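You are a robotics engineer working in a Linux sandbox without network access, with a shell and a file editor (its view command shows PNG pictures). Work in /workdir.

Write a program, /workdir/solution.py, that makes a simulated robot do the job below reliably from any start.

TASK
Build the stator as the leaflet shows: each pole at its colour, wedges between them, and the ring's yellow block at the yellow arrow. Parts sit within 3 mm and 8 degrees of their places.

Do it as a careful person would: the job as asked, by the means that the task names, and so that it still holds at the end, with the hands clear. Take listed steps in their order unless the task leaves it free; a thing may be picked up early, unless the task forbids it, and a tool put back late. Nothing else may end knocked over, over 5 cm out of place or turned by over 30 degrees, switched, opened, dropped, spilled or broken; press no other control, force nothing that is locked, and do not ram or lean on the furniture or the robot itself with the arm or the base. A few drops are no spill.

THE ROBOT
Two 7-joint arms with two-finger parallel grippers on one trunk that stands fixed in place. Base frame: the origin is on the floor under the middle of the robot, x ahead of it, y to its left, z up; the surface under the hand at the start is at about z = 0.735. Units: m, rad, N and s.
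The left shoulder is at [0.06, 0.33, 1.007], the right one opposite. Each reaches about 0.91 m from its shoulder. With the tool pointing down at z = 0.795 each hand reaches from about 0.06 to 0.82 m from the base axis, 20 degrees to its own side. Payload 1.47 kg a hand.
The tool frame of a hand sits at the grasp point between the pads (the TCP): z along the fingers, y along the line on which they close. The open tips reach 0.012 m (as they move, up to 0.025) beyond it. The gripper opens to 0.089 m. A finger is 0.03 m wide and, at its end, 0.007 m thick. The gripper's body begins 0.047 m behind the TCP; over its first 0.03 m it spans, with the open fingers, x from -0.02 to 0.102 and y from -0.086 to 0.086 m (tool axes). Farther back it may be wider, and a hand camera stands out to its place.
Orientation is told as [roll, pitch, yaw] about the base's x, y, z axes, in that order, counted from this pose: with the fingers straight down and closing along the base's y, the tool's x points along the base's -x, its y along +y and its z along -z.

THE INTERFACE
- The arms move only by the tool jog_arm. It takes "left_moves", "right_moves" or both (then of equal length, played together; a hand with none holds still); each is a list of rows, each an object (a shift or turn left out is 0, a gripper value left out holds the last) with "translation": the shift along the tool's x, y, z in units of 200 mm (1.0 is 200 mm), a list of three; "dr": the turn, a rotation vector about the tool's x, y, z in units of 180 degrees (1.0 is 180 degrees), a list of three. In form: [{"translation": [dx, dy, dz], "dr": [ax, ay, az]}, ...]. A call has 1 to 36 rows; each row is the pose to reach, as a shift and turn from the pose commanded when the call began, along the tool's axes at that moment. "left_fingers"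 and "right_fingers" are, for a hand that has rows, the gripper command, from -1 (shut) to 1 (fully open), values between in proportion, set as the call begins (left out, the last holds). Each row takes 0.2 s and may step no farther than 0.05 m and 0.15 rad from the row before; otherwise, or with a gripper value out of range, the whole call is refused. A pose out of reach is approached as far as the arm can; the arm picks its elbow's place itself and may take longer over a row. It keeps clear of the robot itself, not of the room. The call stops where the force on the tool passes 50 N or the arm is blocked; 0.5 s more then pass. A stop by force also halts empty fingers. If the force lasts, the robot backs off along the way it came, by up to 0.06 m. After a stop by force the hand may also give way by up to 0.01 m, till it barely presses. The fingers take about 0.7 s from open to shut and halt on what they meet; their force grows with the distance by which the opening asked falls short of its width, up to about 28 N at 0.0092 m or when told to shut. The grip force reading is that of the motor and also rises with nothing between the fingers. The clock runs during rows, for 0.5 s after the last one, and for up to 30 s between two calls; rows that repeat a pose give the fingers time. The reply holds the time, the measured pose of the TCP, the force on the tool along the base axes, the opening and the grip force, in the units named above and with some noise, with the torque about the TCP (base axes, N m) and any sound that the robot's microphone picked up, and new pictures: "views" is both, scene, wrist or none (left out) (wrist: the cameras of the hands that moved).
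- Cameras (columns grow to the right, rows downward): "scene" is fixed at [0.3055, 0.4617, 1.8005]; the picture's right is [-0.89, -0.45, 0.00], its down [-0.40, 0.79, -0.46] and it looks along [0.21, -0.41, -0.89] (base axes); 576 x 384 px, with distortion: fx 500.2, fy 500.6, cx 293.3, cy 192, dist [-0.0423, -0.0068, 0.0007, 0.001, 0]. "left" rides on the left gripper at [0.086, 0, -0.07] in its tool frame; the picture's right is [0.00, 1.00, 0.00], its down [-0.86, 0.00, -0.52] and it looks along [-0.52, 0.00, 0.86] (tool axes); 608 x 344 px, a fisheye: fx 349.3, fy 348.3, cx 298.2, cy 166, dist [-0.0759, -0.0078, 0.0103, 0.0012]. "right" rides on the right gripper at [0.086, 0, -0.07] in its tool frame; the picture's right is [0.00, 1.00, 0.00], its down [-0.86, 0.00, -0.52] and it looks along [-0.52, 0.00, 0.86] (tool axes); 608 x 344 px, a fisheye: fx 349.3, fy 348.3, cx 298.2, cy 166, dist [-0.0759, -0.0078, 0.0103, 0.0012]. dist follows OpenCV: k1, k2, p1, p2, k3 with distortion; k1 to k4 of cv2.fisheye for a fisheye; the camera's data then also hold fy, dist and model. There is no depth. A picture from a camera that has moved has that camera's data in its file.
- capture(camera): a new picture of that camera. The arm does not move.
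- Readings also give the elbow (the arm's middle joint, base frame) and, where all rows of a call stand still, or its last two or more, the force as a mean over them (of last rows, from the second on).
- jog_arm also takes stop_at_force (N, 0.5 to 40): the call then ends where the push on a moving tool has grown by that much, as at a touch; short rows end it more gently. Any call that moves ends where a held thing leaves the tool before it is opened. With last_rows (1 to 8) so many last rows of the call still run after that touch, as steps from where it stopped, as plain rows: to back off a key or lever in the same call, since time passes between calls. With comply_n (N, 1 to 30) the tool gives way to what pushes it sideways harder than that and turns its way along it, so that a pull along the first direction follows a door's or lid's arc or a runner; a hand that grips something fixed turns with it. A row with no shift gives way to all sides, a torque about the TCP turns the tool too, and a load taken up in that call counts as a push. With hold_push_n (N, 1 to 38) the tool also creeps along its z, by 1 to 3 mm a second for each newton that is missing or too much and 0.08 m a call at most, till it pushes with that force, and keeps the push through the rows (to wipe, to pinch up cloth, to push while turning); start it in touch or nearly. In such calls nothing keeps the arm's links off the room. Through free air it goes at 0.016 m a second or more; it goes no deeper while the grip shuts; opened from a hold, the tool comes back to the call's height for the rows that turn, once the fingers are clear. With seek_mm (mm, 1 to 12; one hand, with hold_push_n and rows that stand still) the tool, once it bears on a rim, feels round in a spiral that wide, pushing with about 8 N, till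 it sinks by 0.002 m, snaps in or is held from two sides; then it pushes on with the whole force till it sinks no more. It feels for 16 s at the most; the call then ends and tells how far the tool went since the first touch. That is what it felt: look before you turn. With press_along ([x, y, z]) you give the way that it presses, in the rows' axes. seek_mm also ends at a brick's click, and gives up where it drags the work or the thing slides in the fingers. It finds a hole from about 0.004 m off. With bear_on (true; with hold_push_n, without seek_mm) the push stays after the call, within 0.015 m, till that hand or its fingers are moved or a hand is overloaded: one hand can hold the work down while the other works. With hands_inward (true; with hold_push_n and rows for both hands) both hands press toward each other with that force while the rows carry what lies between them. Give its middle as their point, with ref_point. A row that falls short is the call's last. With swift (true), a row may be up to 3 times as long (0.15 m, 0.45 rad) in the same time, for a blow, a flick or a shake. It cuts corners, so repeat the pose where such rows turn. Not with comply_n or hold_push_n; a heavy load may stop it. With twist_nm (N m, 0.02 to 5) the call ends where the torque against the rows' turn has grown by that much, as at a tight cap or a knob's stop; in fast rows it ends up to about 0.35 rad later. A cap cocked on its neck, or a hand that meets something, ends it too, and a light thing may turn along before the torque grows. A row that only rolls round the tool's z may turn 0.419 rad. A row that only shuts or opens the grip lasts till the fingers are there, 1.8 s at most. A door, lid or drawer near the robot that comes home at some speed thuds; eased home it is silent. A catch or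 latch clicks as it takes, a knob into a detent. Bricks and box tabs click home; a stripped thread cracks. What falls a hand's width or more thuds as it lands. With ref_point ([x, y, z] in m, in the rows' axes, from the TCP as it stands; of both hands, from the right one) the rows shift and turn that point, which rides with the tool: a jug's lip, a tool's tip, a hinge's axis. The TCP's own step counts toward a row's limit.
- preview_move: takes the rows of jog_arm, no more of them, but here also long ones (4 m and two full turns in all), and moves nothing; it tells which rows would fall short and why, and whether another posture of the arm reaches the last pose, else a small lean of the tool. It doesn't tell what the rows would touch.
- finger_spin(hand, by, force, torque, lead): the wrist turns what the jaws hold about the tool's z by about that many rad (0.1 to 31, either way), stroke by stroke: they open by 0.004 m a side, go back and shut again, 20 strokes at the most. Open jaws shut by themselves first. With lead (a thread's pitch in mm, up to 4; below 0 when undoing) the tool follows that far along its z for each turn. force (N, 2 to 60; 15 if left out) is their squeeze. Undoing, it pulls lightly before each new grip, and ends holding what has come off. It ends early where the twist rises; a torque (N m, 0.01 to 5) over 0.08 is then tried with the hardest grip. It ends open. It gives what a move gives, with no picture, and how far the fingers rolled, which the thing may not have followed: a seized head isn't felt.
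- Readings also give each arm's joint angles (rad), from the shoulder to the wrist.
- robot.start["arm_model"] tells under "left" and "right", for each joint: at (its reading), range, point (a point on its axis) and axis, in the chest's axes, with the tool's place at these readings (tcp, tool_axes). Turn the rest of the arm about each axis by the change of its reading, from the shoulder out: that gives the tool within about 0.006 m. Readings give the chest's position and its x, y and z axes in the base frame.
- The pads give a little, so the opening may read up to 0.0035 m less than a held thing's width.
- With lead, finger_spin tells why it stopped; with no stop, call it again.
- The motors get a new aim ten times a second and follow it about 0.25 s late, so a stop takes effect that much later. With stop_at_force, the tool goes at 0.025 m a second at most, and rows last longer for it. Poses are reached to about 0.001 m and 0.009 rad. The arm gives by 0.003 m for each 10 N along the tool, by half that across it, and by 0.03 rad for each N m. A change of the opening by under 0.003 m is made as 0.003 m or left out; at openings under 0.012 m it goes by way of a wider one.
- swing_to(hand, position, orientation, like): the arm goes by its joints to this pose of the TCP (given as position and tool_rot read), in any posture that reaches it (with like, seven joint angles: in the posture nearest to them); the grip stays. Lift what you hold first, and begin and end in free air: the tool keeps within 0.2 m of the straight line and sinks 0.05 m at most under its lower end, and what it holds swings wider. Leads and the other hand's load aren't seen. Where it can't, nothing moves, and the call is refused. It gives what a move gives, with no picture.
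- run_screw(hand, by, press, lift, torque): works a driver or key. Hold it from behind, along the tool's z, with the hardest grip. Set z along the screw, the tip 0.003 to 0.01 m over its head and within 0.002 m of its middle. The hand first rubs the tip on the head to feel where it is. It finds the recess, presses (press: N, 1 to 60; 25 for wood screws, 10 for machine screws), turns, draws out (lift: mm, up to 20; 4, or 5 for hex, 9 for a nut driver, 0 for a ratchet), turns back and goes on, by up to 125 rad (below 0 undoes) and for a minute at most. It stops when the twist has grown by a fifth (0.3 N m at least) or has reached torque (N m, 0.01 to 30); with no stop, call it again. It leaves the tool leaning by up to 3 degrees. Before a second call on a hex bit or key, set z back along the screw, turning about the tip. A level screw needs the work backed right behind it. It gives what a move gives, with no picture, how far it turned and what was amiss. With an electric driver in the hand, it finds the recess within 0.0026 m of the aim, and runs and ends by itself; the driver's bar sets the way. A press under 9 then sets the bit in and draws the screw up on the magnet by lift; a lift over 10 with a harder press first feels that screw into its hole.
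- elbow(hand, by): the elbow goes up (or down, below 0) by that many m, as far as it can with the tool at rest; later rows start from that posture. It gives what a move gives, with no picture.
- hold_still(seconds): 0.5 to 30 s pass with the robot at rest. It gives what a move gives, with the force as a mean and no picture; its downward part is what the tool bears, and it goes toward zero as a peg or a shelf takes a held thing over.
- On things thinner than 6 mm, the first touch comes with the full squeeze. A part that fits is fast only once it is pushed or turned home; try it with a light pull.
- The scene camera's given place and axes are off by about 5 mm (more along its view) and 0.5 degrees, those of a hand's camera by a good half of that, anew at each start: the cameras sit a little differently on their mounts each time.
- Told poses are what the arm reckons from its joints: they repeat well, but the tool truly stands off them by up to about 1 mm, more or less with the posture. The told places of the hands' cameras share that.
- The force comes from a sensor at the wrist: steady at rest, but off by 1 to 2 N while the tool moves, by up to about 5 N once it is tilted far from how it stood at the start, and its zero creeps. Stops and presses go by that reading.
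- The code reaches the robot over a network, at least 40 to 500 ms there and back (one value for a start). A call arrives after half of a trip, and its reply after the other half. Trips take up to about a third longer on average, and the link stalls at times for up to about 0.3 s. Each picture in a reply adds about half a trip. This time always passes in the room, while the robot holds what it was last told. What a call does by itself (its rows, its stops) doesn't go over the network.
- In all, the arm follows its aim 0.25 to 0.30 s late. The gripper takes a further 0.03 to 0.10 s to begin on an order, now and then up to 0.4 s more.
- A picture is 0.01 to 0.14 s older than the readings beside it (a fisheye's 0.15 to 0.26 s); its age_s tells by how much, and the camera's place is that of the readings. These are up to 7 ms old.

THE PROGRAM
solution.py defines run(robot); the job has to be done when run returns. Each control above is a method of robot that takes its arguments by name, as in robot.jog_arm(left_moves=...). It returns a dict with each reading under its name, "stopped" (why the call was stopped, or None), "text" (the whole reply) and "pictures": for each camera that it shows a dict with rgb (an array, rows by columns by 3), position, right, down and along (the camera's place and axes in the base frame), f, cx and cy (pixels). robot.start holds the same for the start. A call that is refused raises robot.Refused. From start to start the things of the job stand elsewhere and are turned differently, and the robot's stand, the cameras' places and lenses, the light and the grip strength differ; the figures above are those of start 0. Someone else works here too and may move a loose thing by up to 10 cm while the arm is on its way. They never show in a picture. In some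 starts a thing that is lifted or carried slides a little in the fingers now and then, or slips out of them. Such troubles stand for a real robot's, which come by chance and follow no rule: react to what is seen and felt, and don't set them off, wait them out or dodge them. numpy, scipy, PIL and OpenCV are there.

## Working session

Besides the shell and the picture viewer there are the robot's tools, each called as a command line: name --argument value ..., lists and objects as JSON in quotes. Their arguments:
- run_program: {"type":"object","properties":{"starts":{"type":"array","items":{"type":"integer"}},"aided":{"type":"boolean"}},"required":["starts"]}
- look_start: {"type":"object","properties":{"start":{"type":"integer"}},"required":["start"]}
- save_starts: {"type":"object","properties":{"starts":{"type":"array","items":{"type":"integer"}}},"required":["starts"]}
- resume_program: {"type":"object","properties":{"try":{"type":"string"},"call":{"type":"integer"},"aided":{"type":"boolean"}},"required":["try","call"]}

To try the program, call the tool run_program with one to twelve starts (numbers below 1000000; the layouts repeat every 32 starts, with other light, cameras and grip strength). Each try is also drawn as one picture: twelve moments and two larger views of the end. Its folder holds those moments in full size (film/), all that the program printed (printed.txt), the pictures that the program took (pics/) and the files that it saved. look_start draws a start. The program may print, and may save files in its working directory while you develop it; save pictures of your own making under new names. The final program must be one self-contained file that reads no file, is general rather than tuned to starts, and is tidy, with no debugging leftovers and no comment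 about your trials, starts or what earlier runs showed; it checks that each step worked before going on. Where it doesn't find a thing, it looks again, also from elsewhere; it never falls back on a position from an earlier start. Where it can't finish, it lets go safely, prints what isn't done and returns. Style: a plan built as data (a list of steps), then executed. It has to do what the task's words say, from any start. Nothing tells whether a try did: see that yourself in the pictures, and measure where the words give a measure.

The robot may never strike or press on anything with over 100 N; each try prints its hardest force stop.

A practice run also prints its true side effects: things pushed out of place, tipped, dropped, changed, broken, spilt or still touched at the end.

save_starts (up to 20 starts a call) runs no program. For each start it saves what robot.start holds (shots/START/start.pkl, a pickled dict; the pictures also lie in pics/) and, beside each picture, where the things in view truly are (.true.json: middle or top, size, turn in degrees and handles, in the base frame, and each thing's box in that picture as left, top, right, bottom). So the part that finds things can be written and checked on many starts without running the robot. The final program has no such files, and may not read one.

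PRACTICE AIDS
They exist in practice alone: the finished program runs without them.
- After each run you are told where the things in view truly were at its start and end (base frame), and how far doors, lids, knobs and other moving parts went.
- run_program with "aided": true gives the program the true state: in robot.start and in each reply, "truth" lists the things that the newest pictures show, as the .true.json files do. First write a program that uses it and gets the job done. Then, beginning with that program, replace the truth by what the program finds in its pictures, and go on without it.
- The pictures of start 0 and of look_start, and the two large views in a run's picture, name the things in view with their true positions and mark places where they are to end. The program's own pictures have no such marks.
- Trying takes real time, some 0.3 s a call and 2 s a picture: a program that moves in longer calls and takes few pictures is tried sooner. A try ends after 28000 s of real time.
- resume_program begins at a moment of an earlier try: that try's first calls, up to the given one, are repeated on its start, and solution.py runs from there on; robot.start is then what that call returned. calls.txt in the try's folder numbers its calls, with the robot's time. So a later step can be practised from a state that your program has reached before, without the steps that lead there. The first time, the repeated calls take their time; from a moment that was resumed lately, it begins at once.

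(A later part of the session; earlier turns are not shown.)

View /workdir/view/scenes0.png

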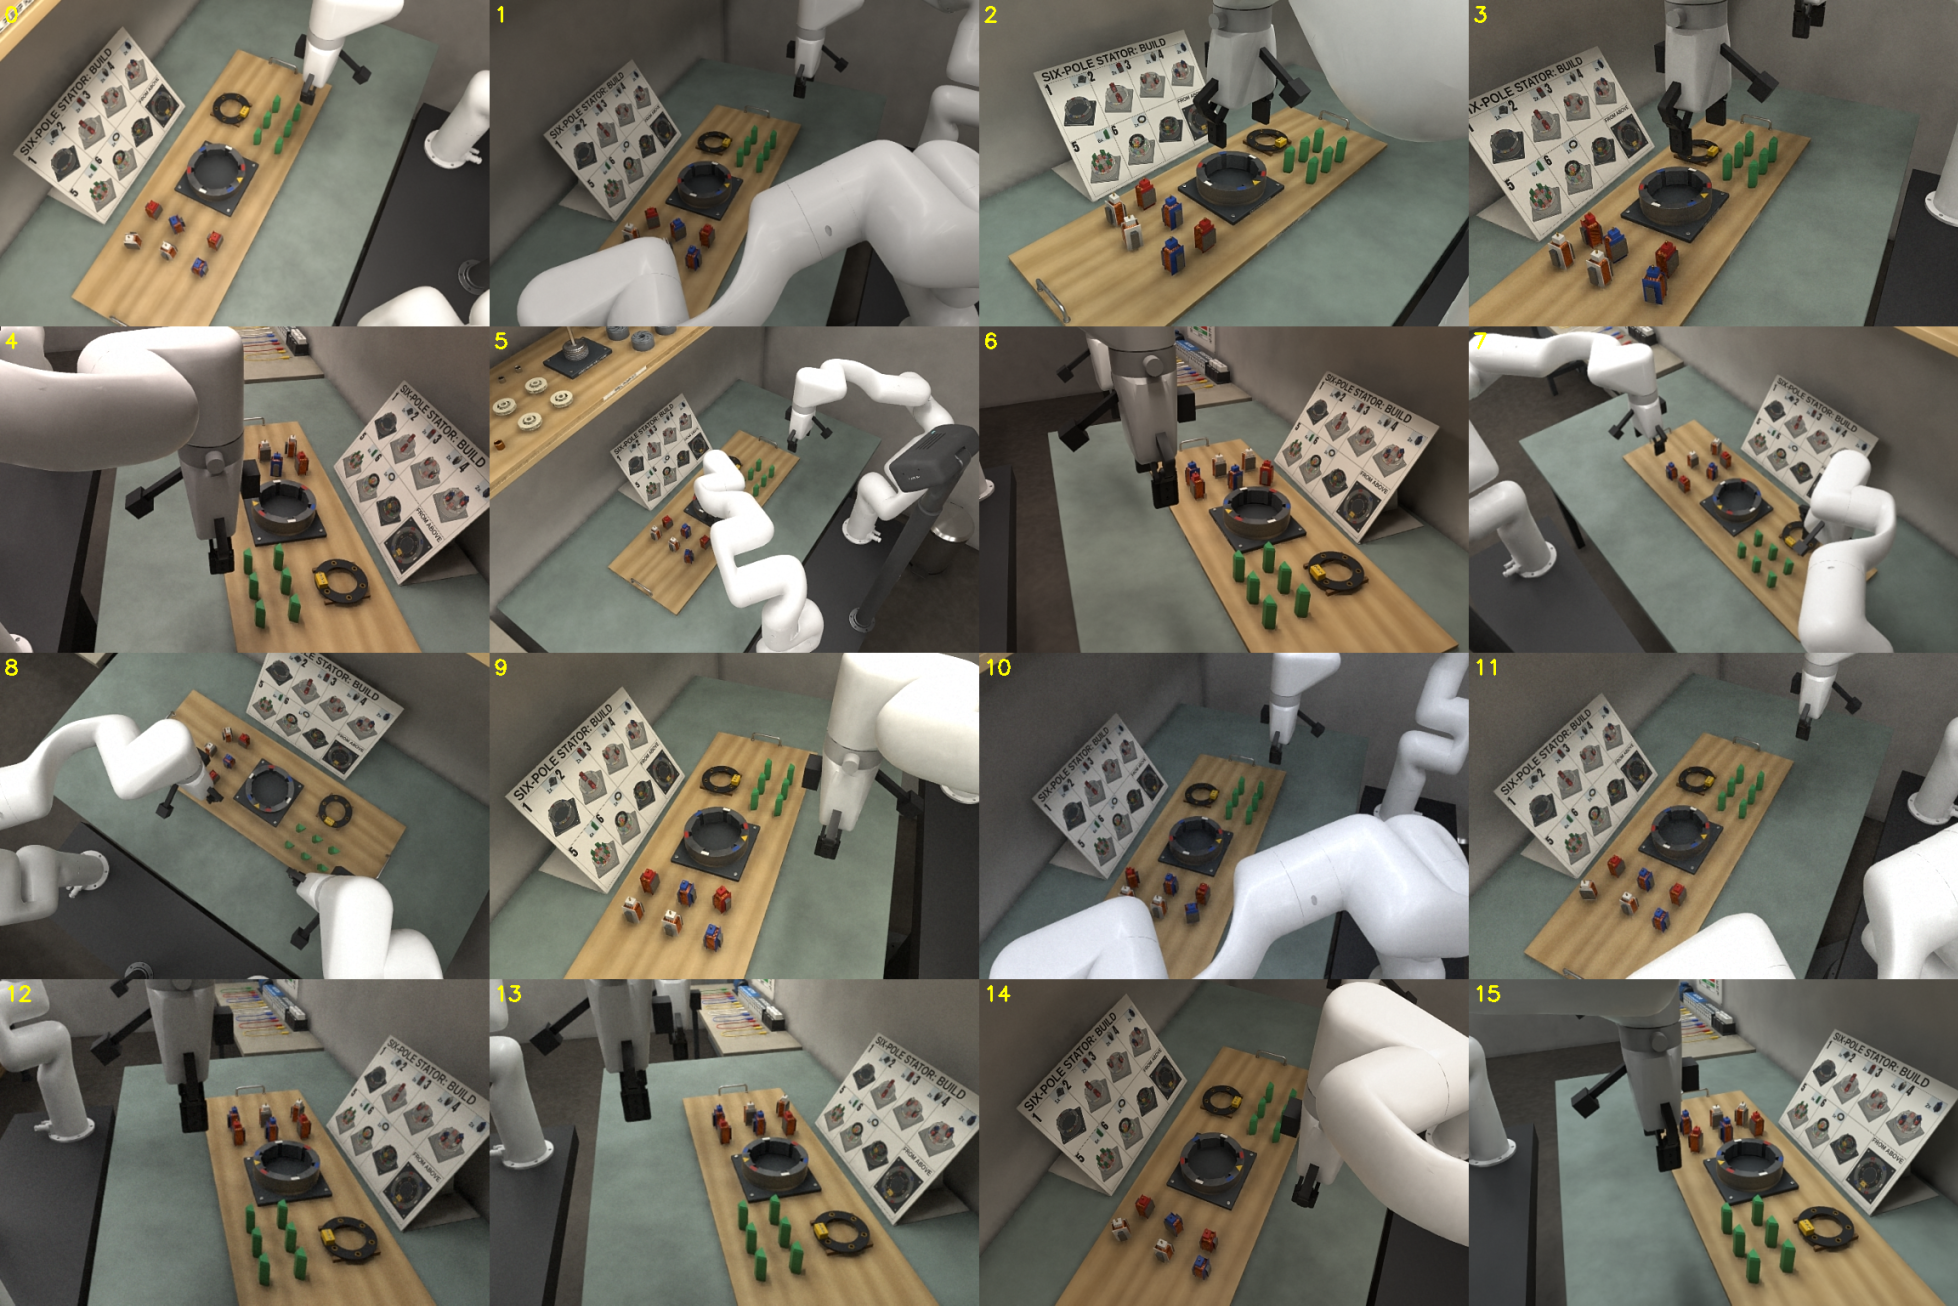

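```bash
cd /workdir; cat > dev/base.py <<'E'
import numpy as np, cv2, pickle
from scipy.spatial.transform import Rotation as Rot
R0=np.diag([-1.,1.,-1.])
def rpy(r,p,y): return Rot.from_euler('xyz',[r,p,y]).as_matrix()@R0
class Arm:
    def __init__(s,robot,side):
        s.r=robot; s.side=side; s.sync(robot.start)
    def sync(s,rep):
        s.p=np.array(rep[s.side+'_position']); s.R=rpy(*rep[s.side+'_tool_rot']); s.last=rep
    def go(s,p,R=None,fingers=None,step=0.04,rs=0.13,**kw):
        p=np.array(p,float); R=s.R if R is None else R
        while True:
            d=s.R.T@(p-s.p); w=Rot.from_matrix(s.R.T@R).as_rotvec()
            n=max(1,int(np.ceil(max(np.linalg.norm(d)/step,np.linalg.norm(w)/rs))))
            m=min(n,36)
            rows=[{'translation':list(d*k/n/0.2),'dr':list(w*k/n/np.pi)} for k in range(1,m+1)]
            a={s.side+'_moves':rows}
            if fingers is not None: a[s.side+'_fingers']=fingers
            rep=s.r.jog_arm(**a,**kw)
            s.last=rep
            if rep['stopped']:
                print('stopped',rep['stopped']); s.sync(rep); return rep
            s.p=s.p+s.R@d*m/n; s.R=s.R@Rot.from_rotvec(w*m/n).as_matrix()
            if m==n:
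                e=np.array(rep[s.side+'_position'])-s.p
                if np.linalg.norm(e)>0.003: print('short',e,rep['text'][:300]); s.sync(rep)
                return rep
    def look_from(s,cam,target,yaw=None):
        cam=np.array(cam,float); d=np.array(target)-cam; d/=np.linalg.norm(d)
        if yaw is None: yaw=np.arctan2(d[1],d[0])
        h=d[0]*np.cos(yaw)+d[1]*np.sin(yaw)
        pitch=-(np.arctan2(h,-d[2])-np.arctan2(0.5174,0.8557))
        R=rpy(0,pitch,yaw)
        return s.go(cam-R@np.array([0.086,0,-0.07]),R)
    def snap(s,name):
        rep=s.r.capture(camera=s.side)
        pic=rep['pictures'][s.side]
        pickle.dump(dict(pic=pic,rep={k:v for k,v in rep.items() if k!='pictures'}),open(name+'.pkl','wb'))
        cv2.imwrite(name+'.png',pic['rgb'][:,:,::-1])
        return pic
E
cat dev/base.py > solution.py; cat >> solution.py <<'E'
def run(robot):
    L=Arm(robot,'left'); Rr=Arm(robot,'right')
    Rr.go([0.4,-0.4,1.05])
    c=np.array([0.602,0.05,0])
    L.go([0.5,0.2,1.05])
    L.look_from(c+[0.0,0,1.1],c+[0.3,0,0.85]); L.snap('leaf0'); print(L.last['text'])
    L.look_from(c+[0.10,0.1,1.05],c+[0.3,0.1,0.87]); L.snap('leaf1')
    L.look_from(c+[0.08,0.1,0.98],c+[0.27,0.1,0.80]); L.snap('leaf2')
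    L.look_from(c+[0.08,-0.08,0.98],c+[0.27,-0.08,0.80]); L.snap('leaf3')
    L.look_from(c+[0.10,-0.08,1.05],c+[0.3,-0.08,0.87]); L.snap('leaf4')
    L.look_from(c+[-0.09,0,0.96],c+[0,0,0.78]); L.snap('yoke0')
    L.look_from(c+[0,0,0.98],c+[0.0,0,0.78],0); L.snap('yoke1')
    L.look_from(c+[-0.09,0.2,0.98],c+[0,0.2,0.78]); L.snap('poles0')
    L.look_from(c+[-0.16,0.2,0.93],c+[-0.09,0.2,0.80]); L.snap('poles1')
    L.look_from(c+[-0.09,0.2,0.98],c+[-0.09,0.2,0.80],0); L.snap('poles2')
    L.go([0.4,0.4,1.05],rpy(0,0,0))
    Rr.look_from(c+[-0.02,-0.215,0.93],c+[0.07,-0.215,0.77]); Rr.snap('ring0')
    Rr.look_from(c+[0.07,-0.215,0.95],c+[0.07,-0.215,0.77],0); Rr.snap('ring1')
    Rr.look_from(c+[-0.17,-0.19,0.93],c+[-0.1,-0.19,0.79]); Rr.snap('wedge0')
    Rr.look_from(c+[-0.115,-0.21,0.95],c+[-0.115,-0.21,0.79],0); Rr.snap('wedge1')
    Rr.go([0.4,-0.3,1.05],rpy(0,0,0))
E
```

```text
(no output)
```

run_program --starts '[0]' --aided true

```text
start 0: the program ran to its end; ended at 41 s after 32 calls; force stops 0; side effects: none; picture: runs/004_start0/film.png
truly, at the start (base frame, m): red wound pole middle [0.518, 0.215, 0.784], turned -90.0 degrees; green slot wedge middle [0.487, -0.1, 0.78], turned -90.0 degrees; white wound pole middle [0.607, 0.292, 0.784], turned 0.0 degrees; green slot wedge middle [0.487, -0.162, 0.78], turned -90.0 degrees; blue wound pole middle [0.515, 0.29, 0.784], turned 90.0 degrees; green slot wedge middle [0.487, -0.224, 0.78], turned -90.0 degrees; red wound pole middle [0.698, 0.215, 0.784], turned -90.0 degrees; green slot wedge middle [0.552, -0.1, 0.78], turned -90.0 degrees; white wound pole middle [0.698, 0.307, 0.784], turned -157.0 degrees; green slot wedge middle [0.552, -0.162, 0.78], turned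 -90.0 degrees; blue wound pole middle [0.622, 0.22, 0.784], turned 143.0 degrees; green slot wedge middle [0.552, -0.224, 0.78], turned -90.0 degrees; connection ring middle [0.672, -0.165, 0.767], turned -90.0 degrees; stator yoke middle [0.602, 0.05, 0.775], turned -90.0 degrees; stator kit board middle [0.602, 0.05, 0.757], turned -90.0 degrees
truly, at the end (base frame, m): red wound pole middle [0.518, 0.215, 0.784], turned -90.0 degrees; green slot wedge middle [0.487, -0.1, 0.78], turned -90.0 degrees; white wound pole middle [0.607, 0.292, 0.784], turned 0.0 degrees; green slot wedge middle [0.487, -0.162, 0.78], turned -90.0 degrees; blue wound pole middle [0.515, 0.29, 0.784], turned 90.0 degrees; green slot wedge middle [0.487, -0.224, 0.78], turned -90.0 degrees; red wound pole middle [0.698, 0.215, 0.784], turned -90.0 degrees; green slot wedge middle [0.552, -0.1, 0.78], turned -90.0 degrees; white wound pole middle [0.698, 0.307, 0.784], turned -157.0 degrees; green slot wedge middle [0.552, -0.162, 0.78], turned -90.0 degrees; blue wound pole middle [0.622, 0.22, 0.784], turned 143.0 degrees; green slot wedge middle [0.552, -0.224, 0.78], turned -90.0 degrees; connection ring middle [0.672, -0.165, 0.767], turned -90.0 degrees
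left_opening: 0.0888
left_gripper_force: 0.0
left_joint angles: [-2.072, -1.304, 1.136, 1.089, 1.548, 1.777, 3.061]
left_elbow: [0.2349, 0.1099, 1.106]
left hand out of reach, approached as far as the arm can: row 7 (row 7: joint 7 at its end (1 is at the shoulder); short by 0.027 m and 0.035 rad)
right_position: [0.4003, -0.3998, 1.0501]
right_tool_rot: [0.001, 0.0, 0.0]
right_contact_force: [0.4, 0.1, -0.1]
right_ft_torque: [-0.02, 0.06, -0.01]
right_opening: 0.0888
right_gripper_force: 0.1
right_joint angles: [1.054, -0.841, -0.853, 2.187, -0.595, 1.585, -2.749]
right_elbow: [-0.0021, -0.519, 1.2281]
left joints allow a turn about the tool's z of: [6.109, 0.0]
chest position: [-0.0001, 0.0, 1.007]
chest axes: [[1.0, -0.0001, 0.0], [0.0001, 1.0, 0.0], [0.0, 0.0, 1.0]]
short [-0.07900101 -0.0558      0.03365988] clock: 9.9
left_position: [0.7256, 0.0942, 1.0416]
left_tool_rot: [0.002, -0.295, -0.007]
left_contact_force: [0.2, -0.3, 0.2]
left_ft_torque: [0.03, 0.03, 0.02]
left_opening: 0.0888
left_gripper_force: 0.1
left_joint angles: [-2.231, -1.295, 1.206, 0.937, 1.578, 1.728, 3.061]
left_elbow: [0.268, 0.
short [-0.00049244  0.1606      0.0005686 ] clock: 13.4
left_position: [0.783, 0.1306, 0.9359]
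left_tool_rot: [-0.002, -0.272, -0.002]
left_contact_force: [-0.3, 0.0, -0.1]
left_ft_torque: [-0.01, -0.04, 0.0]
left_opening: 0.0888
left_gripper_force: 0.0
left_joint angles: [-2.402, -1.389, 1.405, 0.805, 1.576, 1.545, 3.061]
left_elbow: [0.3061
short [-0.02220101  0.1579     -0.07094012] clock: 14.8
left_position: [0.7824, 0.1279, 0.937]
left_tool_rot: [-0.002, -0.272, -0.002]
left_contact_force: [0.0, -0.1, 0.1]
left_ft_torque: [0.01, 0.01, 0.01]
left_opening: 0.0888
left_gripper_force: 0.1
left_joint angles: [-2.4, -1.388, 1.403, 0.801, 1.576, 1.546, 3.065]
left_elbow: [0.3061, 0.
short [-0.0352736  0.0007     0.0047993] clock: 18.8
left_position: [0.6041, 0.0507, 0.8804]
left_tool_rot: [0.002, 0.195, -0.004]
left_contact_force: [-0.1, -0.2, 0.2]
left_ft_torque: [0.02, -0.03, 0.0]
left_opening: 0.0888
left_gripper_force: 0.0
left_joint angles: [-2.059, -1.449, 1.36, 1.136, 1.529, 2.007, 3.063]
left_elbow: [0.241, 0.
short [-0.0249736 -0.0009     0.0061993] clock: 33.4
left_position: [0.3987, 0.4002, 1.0487]
left_tool_rot: [0.0, 0.0, -0.002]
left_contact_force: [0.0, 0.0, 0.2]
left_ft_torque: [0.0, 0.0, 0.01]
left_opening: 0.0888
left_gripper_force: 0.1
left_joint angles: [-1.965, -1.356, 0.84, 2.126, 0.946, 2.03, 1.958]
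left_elbow: [0.2029, 0.0879, 1.
```

```bash
cd /workdir; ls runs/004_start0 runs/004_start0/*/ ; cat runs/004_start0/calls.txt | head -40; cat > dev/mont.py <<'E'
import sys,cv2,numpy as np
out=sys.argv[1]; cols=int(sys.argv[2]); sc=float(sys.argv[3])
ims=[]
for f in sys.argv[4:]:
    im=cv2.imread(f); im=cv2.resize(im,None,fx=sc,fy=sc,interpolation=cv2.INTER_CUBIC if sc>1 else cv2.INTER_AREA)
    cv2.putText(im,f.split('/')[-1],(4,16),0,0.5,(0,255,255),1); ims.append(im)
h=max(i.shape[0] for i in ims); w=max(i.shape[1] for i in ims)
ims=[cv2.copyMakeBorder(i,0,h-i.shape[0],0,w-i.shape[1],0) for i in ims]
while len(ims)%cols: ims.append(np.zeros_like(ims[0]))
cv2.imwrite(out,np.vstack([np.hstack(ims[i:i+cols]) for i in range(0,len(ims),cols)]))
E
d=runs/004_start0; f=$(dirname $(find $d -name leaf0.png)); python3 dev/mont.py view/a.png 2 1.6 $f/leaf{0,1,2,4}.png;  python3 dev/mont.py view/b.png 2 1.6 $f/yoke{0,1}.png $f/poles{0,1,2}.png; python3 dev/mont.py view/c.png 2 1.6 $f/ring{0,1}.png $f/wedge{0,1}.png
```

```text
runs/004_start0:
calls.txt
film
film.png
leaf0.pkl
leaf0.png
leaf1.pkl
leaf1.png
leaf2.pkl
leaf2.png
leaf3.pkl
leaf3.png
leaf4.pkl
leaf4.png
pics
poles0.pkl
poles0.png
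poles1.pkl
poles1.png
poles2.pkl
poles2.png
printed.txt
ring0.pkl
ring0.png
ring1.pkl
ring1.png
solution.py
wedge0.pkl
wedge0.png
wedge1.pkl
wedge1.png
yoke0.pkl
yoke0.png
yoke1.pkl
yoke1.png

runs/004_start0/film/:
00_0s.png
01_6s.png
02_6s.png
03_12s.png
04_17s.png
05_17s.png
06_23s.png
07_23s.png
08_31s.png
09_36s.png
10_36s.png
11_41s.png

runs/004_start0/pics/:
000_left.json
000_left.png
000_right.json
000_right.png
000_scene.json
000_scene.png
005_left.json
005_left.png
007_left.json
007_left.png
010_left.json
010_left.png
012_left.json
012_left.png
014_left.json
014_left.png
017_left.json
017_left.png
019_left.json
019_left.png
021_left.json
021_left.png
024_left.json
024_left.png
026_left.json
026_left.png
030_right.json
030_right.png
032_right.json
032_right.png
035_right.json
035_right.png
037_right.json
037_right.png
1 2.9 s jog_arm
2 5.9 s jog_arm
3 8.2 s jog_arm
4 8.5 s capture
5 9.9 s jog_arm
6 10.2 s capture
7 12.1 s jog_arm
8 12.3 s capture
9 13.4 s jog_arm
10 13.6 s capture
11 14.8 s jog_arm
12 15.0 s capture
13 17.1 s jog_arm
14 17.3 s capture
15 18.8 s jog_arm
16 19.0 s capture
17 21.1 s jog_arm
18 21.4 s capture
19 22.7 s jog_arm
20 22.9 s capture
21 24.6 s jog_arm
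22 24.9 s capture
23 27.4 s jog_arm
24 31.4 s jog_arm
25 31.6 s capture
26 33.4 s jog_arm
27 33.6 s capture
28 36.4 s jog_arm
29 36.6 s capture
30 38.4 s jog_arm
31 38.6 s capture
32 41.0 s jog_arm
```

View /workdir/view/a.png

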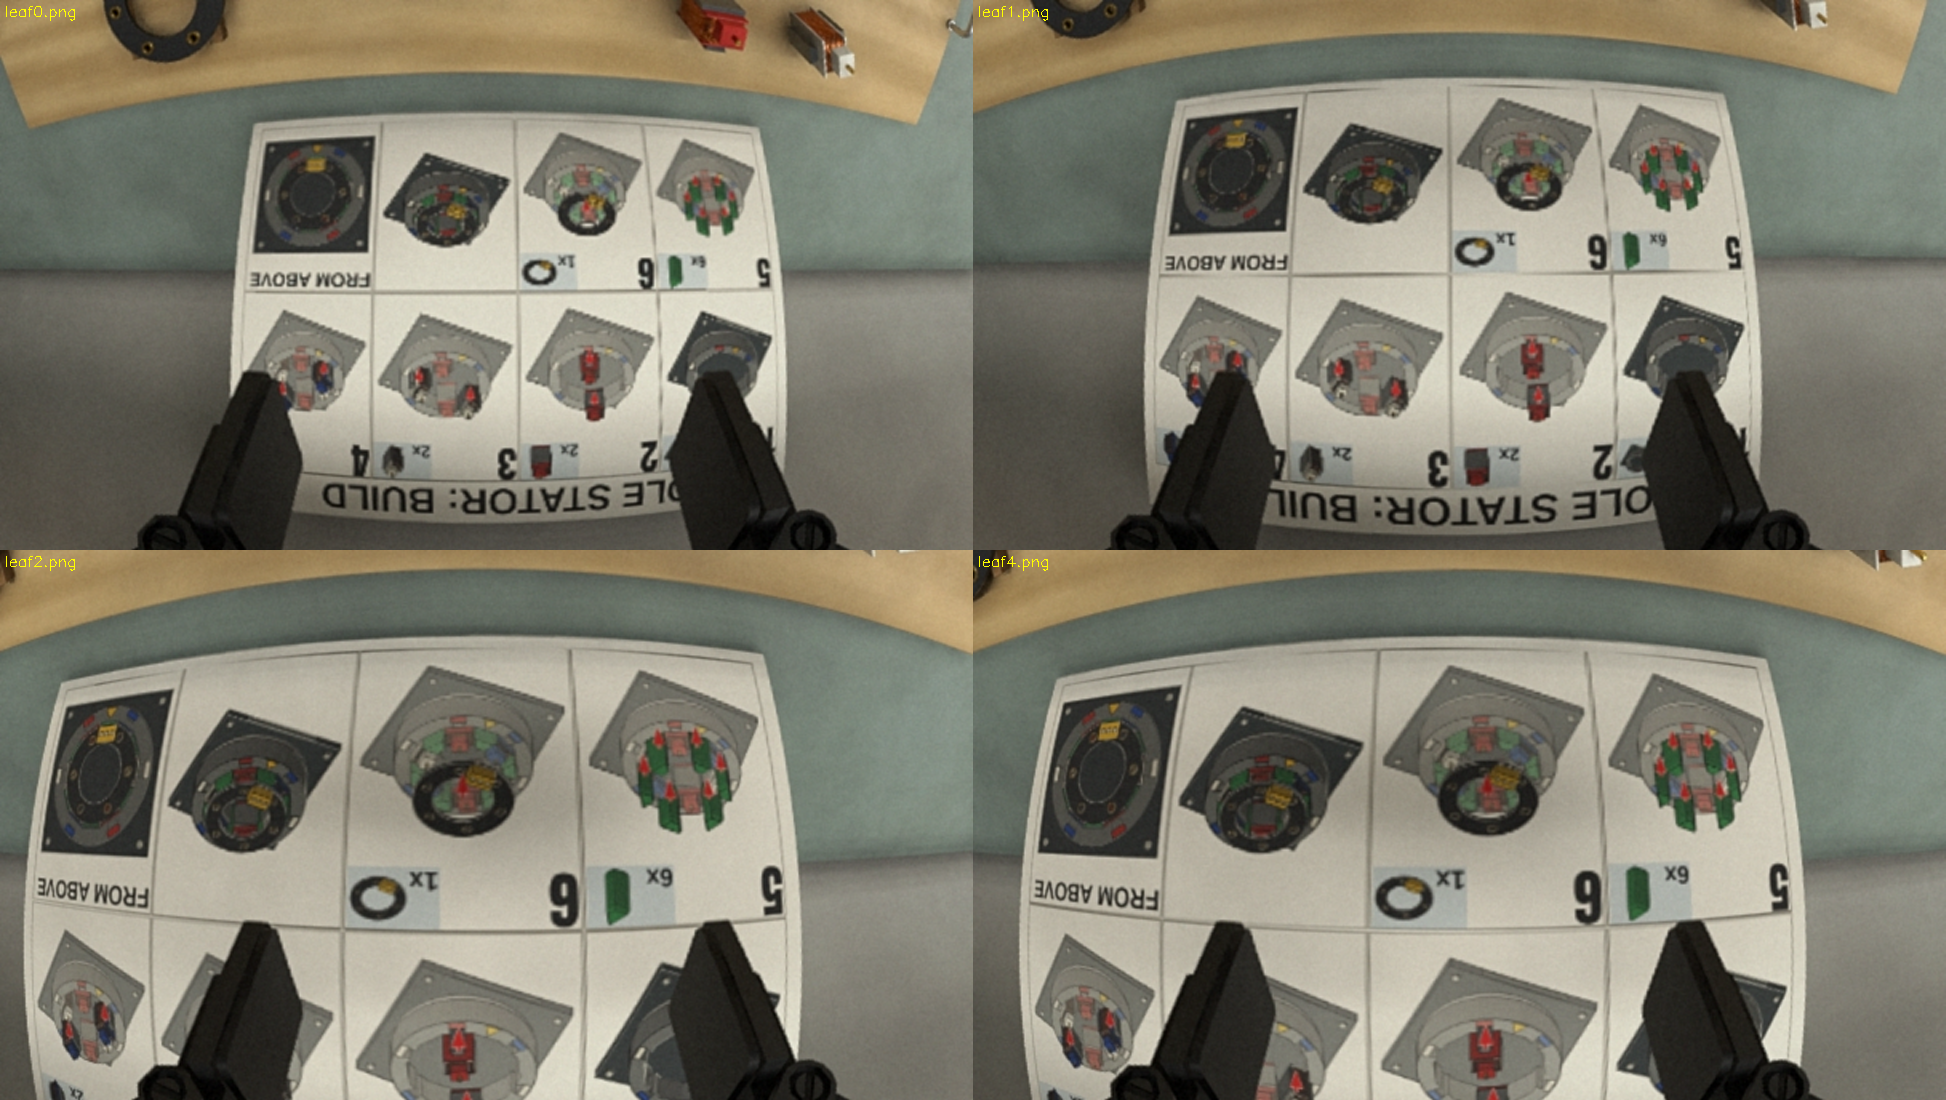

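View /workdir/view/b.png

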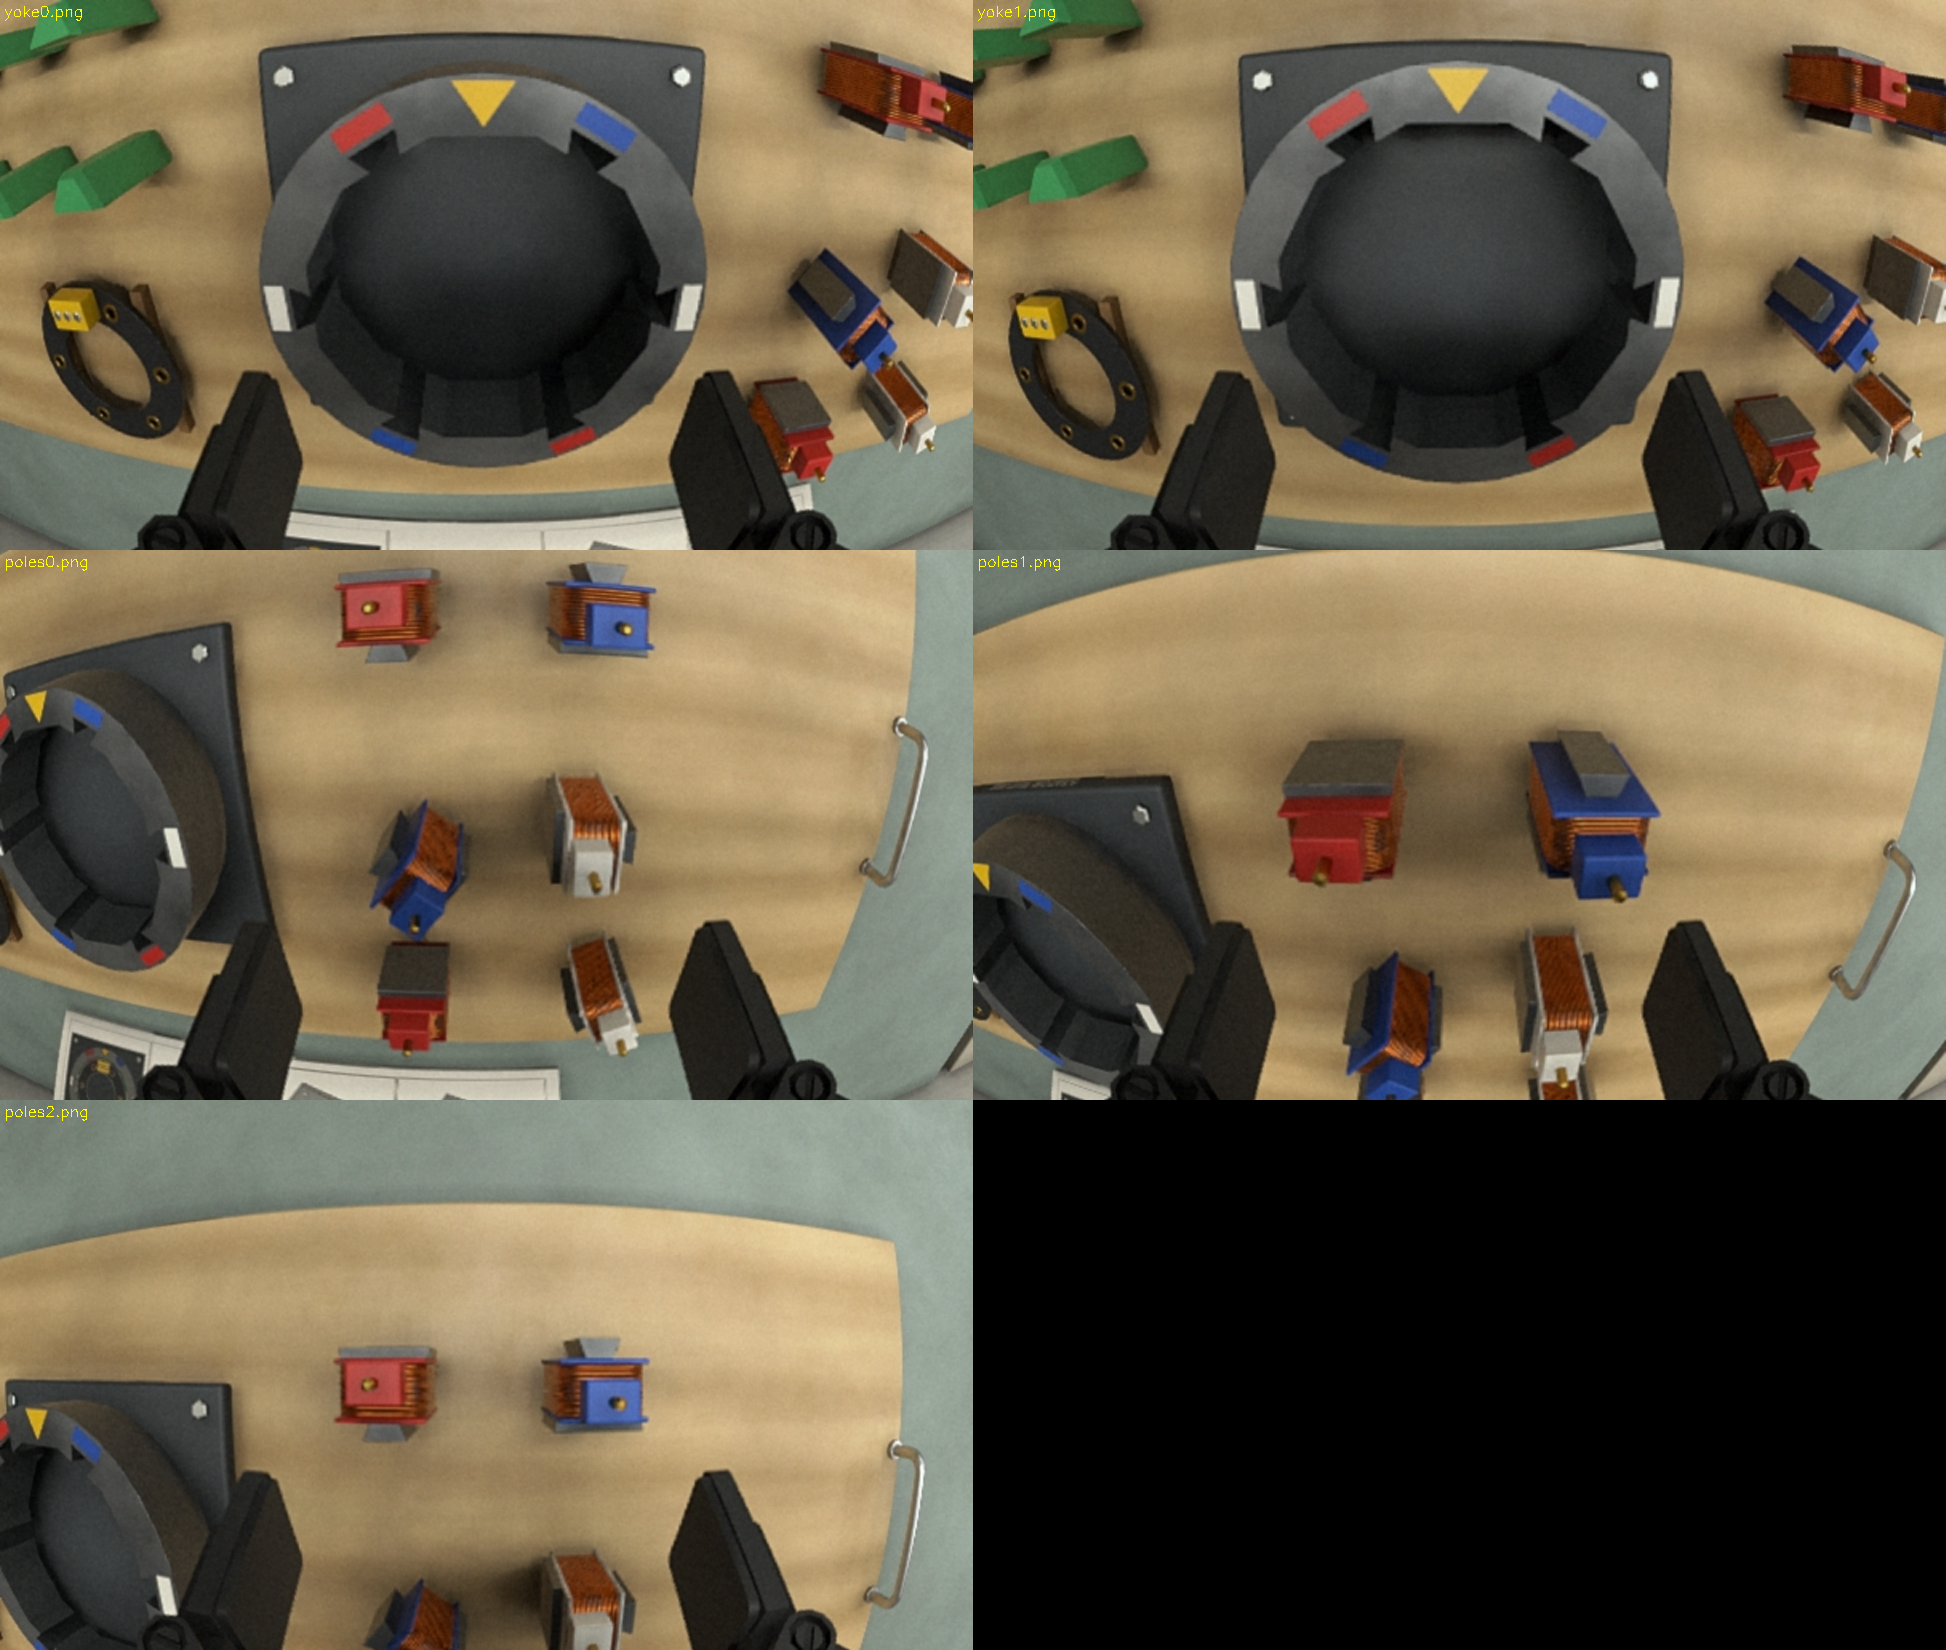

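View /workdir/view/c.png

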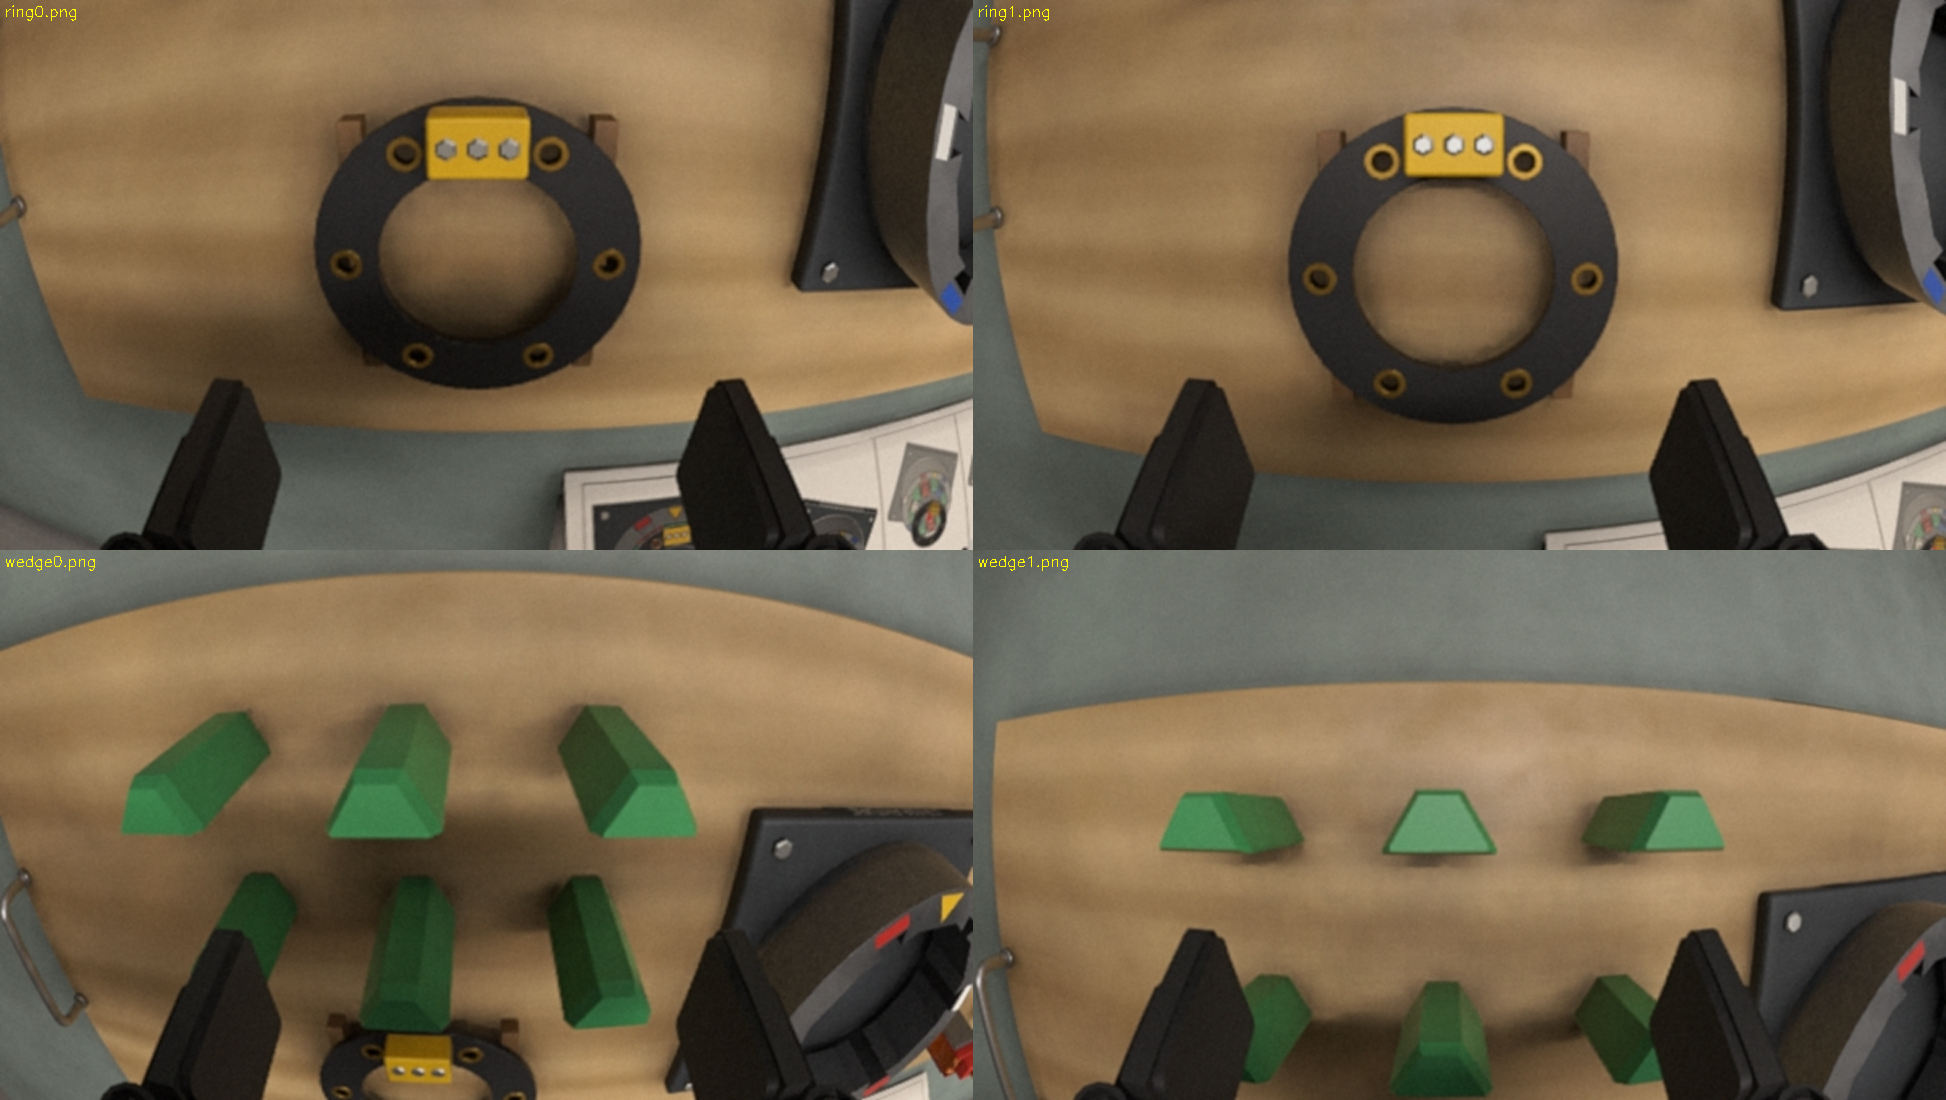

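```bash
cd /workdir; cat > dev/base.py <<'E'
import numpy as np, cv2, pickle
from scipy.spatial.transform import Rotation as Rot
R0=np.diag([-1.,1.,-1.])
def rpy(r,p,y): return Rot.from_euler('xyz',[r,p,y]).as_matrix()@R0
class Arm:
    def __init__(s,robot,side):
        s.r=robot; s.side=side; s.sync(robot.start); s.m=robot.start.get('arm_model',{}).get(side)
        s.sh=np.array([0.06,0.33 if side=='left' else -0.33,1.007])
    def sync(s,rep):
        s.p=np.array(rep[s.side+'_position']); s.R=rpy(*rep[s.side+'_tool_rot']); s.last=rep
    def fk(s,q):
        m=s.m; R=np.eye(3); t=np.zeros(3); pts=[];axs=[]
        for i in range(7):
            a=np.array(m['axis'][i]); a=a/np.linalg.norm(a); p=np.array(m['point'][i])
            pts.append(R@p+t); axs.append(R@a)
            Q=Rot.from_rotvec(a*(q[i]-m['at'][i])).as_matrix()
            t=R@(p-Q@p)+t; R=R@Q
        c=np.array([0,0,1.007])
        return R@np.array(m['tcp'])+t+c, R@np.array(m['tool_axes']).T, np.array(pts)+c, np.array(axs)
    def ik(s,p,R):
        from scipy.optimize import least_squares
        az=np.arctan2(p[1]-s.sh[1],p[0]-s.sh[0]); sg=-1 if s.side=='left' else 1
        yaw=np.arctan2(-R[1,0],-R[0,0]); 
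        q7=-sg*((yaw-az)%(2*np.pi)-np.pi)
        q0=np.array([sg*az,-sg*0.2,0,1.4,0,1.3,q7])
        def f(q):
            P,Q,_,_=s.fk(q)
            return np.r_[P-p,0.3*Rot.from_matrix(Q@R.T).as_rotvec(),0.01*q[2]]
        rg=np.array(s.m['range']); r=least_squares(f,np.clip(q0,rg[:,0]+.06,rg[:,1]-.06),bounds=(rg[:,0]+.05,rg[:,1]-.05))
        return r.x,np.linalg.norm(r.fun[:6])
    def swing(s,p,R):
        q,e=s.ik(np.array(p),R)
        try: rep=s.r.swing_to(hand=s.side,position=[float(v) for v in p],orientation=[float(v) for v in Rot.from_matrix(R@R0).as_euler('xyz')],like=[float(v) for v in q])
        except s.r.Refused as ex:
            print('refused',ex,q.round(2),e); return None
        print('swing',np.round(p,3),q.round(2),round(e,4),rep[s.side+'_joint angles'],rep['clock'],rep['stopped'],(np.array(rep[s.side+'_position'])-p).round(4))
        s.sync(rep); return rep
    def go(s,p,R=None,fingers=None,step=0.04,rs=0.13,hold=0,**kw):
        p=np.array(p,float); R=s.R if R is None else R
        while True:
            d=s.R.T@(p-s.p); w=Rot.from_matrix(s.R.T@R).as_rotvec()
            n=max(1,int(np.ceil(max(np.linalg.norm(d)/step,np.linalg.norm(w)/rs))))
            m=min(n,36-hold)
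            rows=[{'translation':list(d*k/n/0.2),'dr':list(w*k/n/np.pi)} for k in list(range(1,m+1))+[m]*hold]
            a={s.side+'_moves':rows}
            if fingers is not None: a[s.side+'_fingers']=fingers
            rep=s.r.jog_arm(**a,**kw)
            s.last=rep
            if rep['stopped']:
                print('stopped',rep['stopped']); s.sync(rep); return rep
            s.p=s.p+s.R@d*m/n; s.R=s.R@Rot.from_rotvec(w*m/n).as_matrix()
            if m==n:
                e=np.array(rep[s.side+'_position'])-s.p
                if np.linalg.norm(e)>0.003: print('short',e); s.sync(rep)
                return rep
    def view(s,target,dist,yaw,lean):
        """camera dist from target, looking lean rad off the vertical toward yaw"""
        d=np.array([np.sin(lean)*np.cos(yaw),np.sin(lean)*np.sin(yaw),-np.cos(lean)])
        R=rpy(0,-(lean-np.arctan2(0.5174,0.8557)),yaw)
        return np.array(target)-dist*d-R@np.array([0.086,0,-0.07]),R
    def snap(s,name):
        s.r.hold_still(seconds=0.5)
        rep=s.r.capture(camera=s.side)
        pic=rep['pictures'][s.side]
        pickle.dump(dict(pic=pic,rep={k:v for k,v in rep.items() if k!='pictures'},last={k:v for k,v in s.last.items() if k!='pictures'}),open(name+'.pkl','wb'))
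        cv2.imwrite(name+'.png',pic['rgb'][:,:,::-1])
        return pic
E
cat dev/base.py > solution.py; cat >> solution.py <<'E'
def run(robot):
    L=Arm(robot,'left'); Rr=Arm(robot,'right')
    D=np.radians
    Rr.swing([0.4,-0.45,1.05],rpy(0,0,np.pi))
    c=np.array([0.602,0.05,0])
    L.swing([0.5,0.2,1.0],rpy(0,0,D(30)))
    k=0
    for yaw,dist,lean in [(30,.2,31),(60,.16,31),(90,.2,10),(120,.16,31),(150,.2,40),(180,.16,20),(210,.2,31),(240,.16,31),(270,.2,15),(300,.2,31)]:
        if L.swing(*L.view(c+[0,0,0.80],dist,D(yaw),D(lean))): L.snap(f'Lyoke{k}')
        k+=1
    k=0
    for yaw,dist,lean in [(300,.16,31),(270,.14,45),(225,.14,31),(180,.14,45),(180,.14,5),(135,.14,31),(90,.14,45),(45,.14,31),(20,.15,45)]:
        if L.swing(*L.view([0.5165,0.2525,0.80],dist,D(yaw),D(lean))): L.snap(f'Lpole{k}')
        k+=1
    L.swing([0.4,0.5,1.05],rpy(0,0,np.pi))
    Rr.swing([0.5,-0.1,1.0],rpy(0,0,D(330)))
    k=0
    for yaw,dist,lean in [(350,.2,31),(300,.16,31),(270,.2,10),(240,.16,31),(210,.2,40),(180,.16,20),(150,.2,31),(120,.16,31),(90,.2,15),(60,.2,31)]:
        if Rr.swing(*Rr.view(c+[0,0,0.80],dist,D(yaw),D(lean))): Rr.snap(f'Ryoke{k}')
        k+=1
    k=0
    for yaw,dist,lean in [(60,.16,31),(90,.14,45),(135,.14,31),(180,.14,45),(180,.14,5),(225,.14,31),(270,.14,45),(315,.14,31),(350,.15,45)]:
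        if Rr.swing(*Rr.view([0.487,-0.162,0.80],dist,D(yaw),D(lean))): Rr.snap(f'Rwedge{k}')
        k+=1
    k=0
    for yaw,dist,lean in [(340,.18,31),(270,.17,31),(210,.17,25),(150,.17,10),(90,.15,50),(60,.17,31)]:
        if Rr.swing(*Rr.view([0.672,-0.165,0.77],dist,D(yaw),D(lean))): Rr.snap(f'Rring{k}')
        k+=1
    Rr.swing([0.4,-0.45,1.05],rpy(0,0,np.pi))
    print(Rr.last['text'])
E
```

```text
(no output)
```

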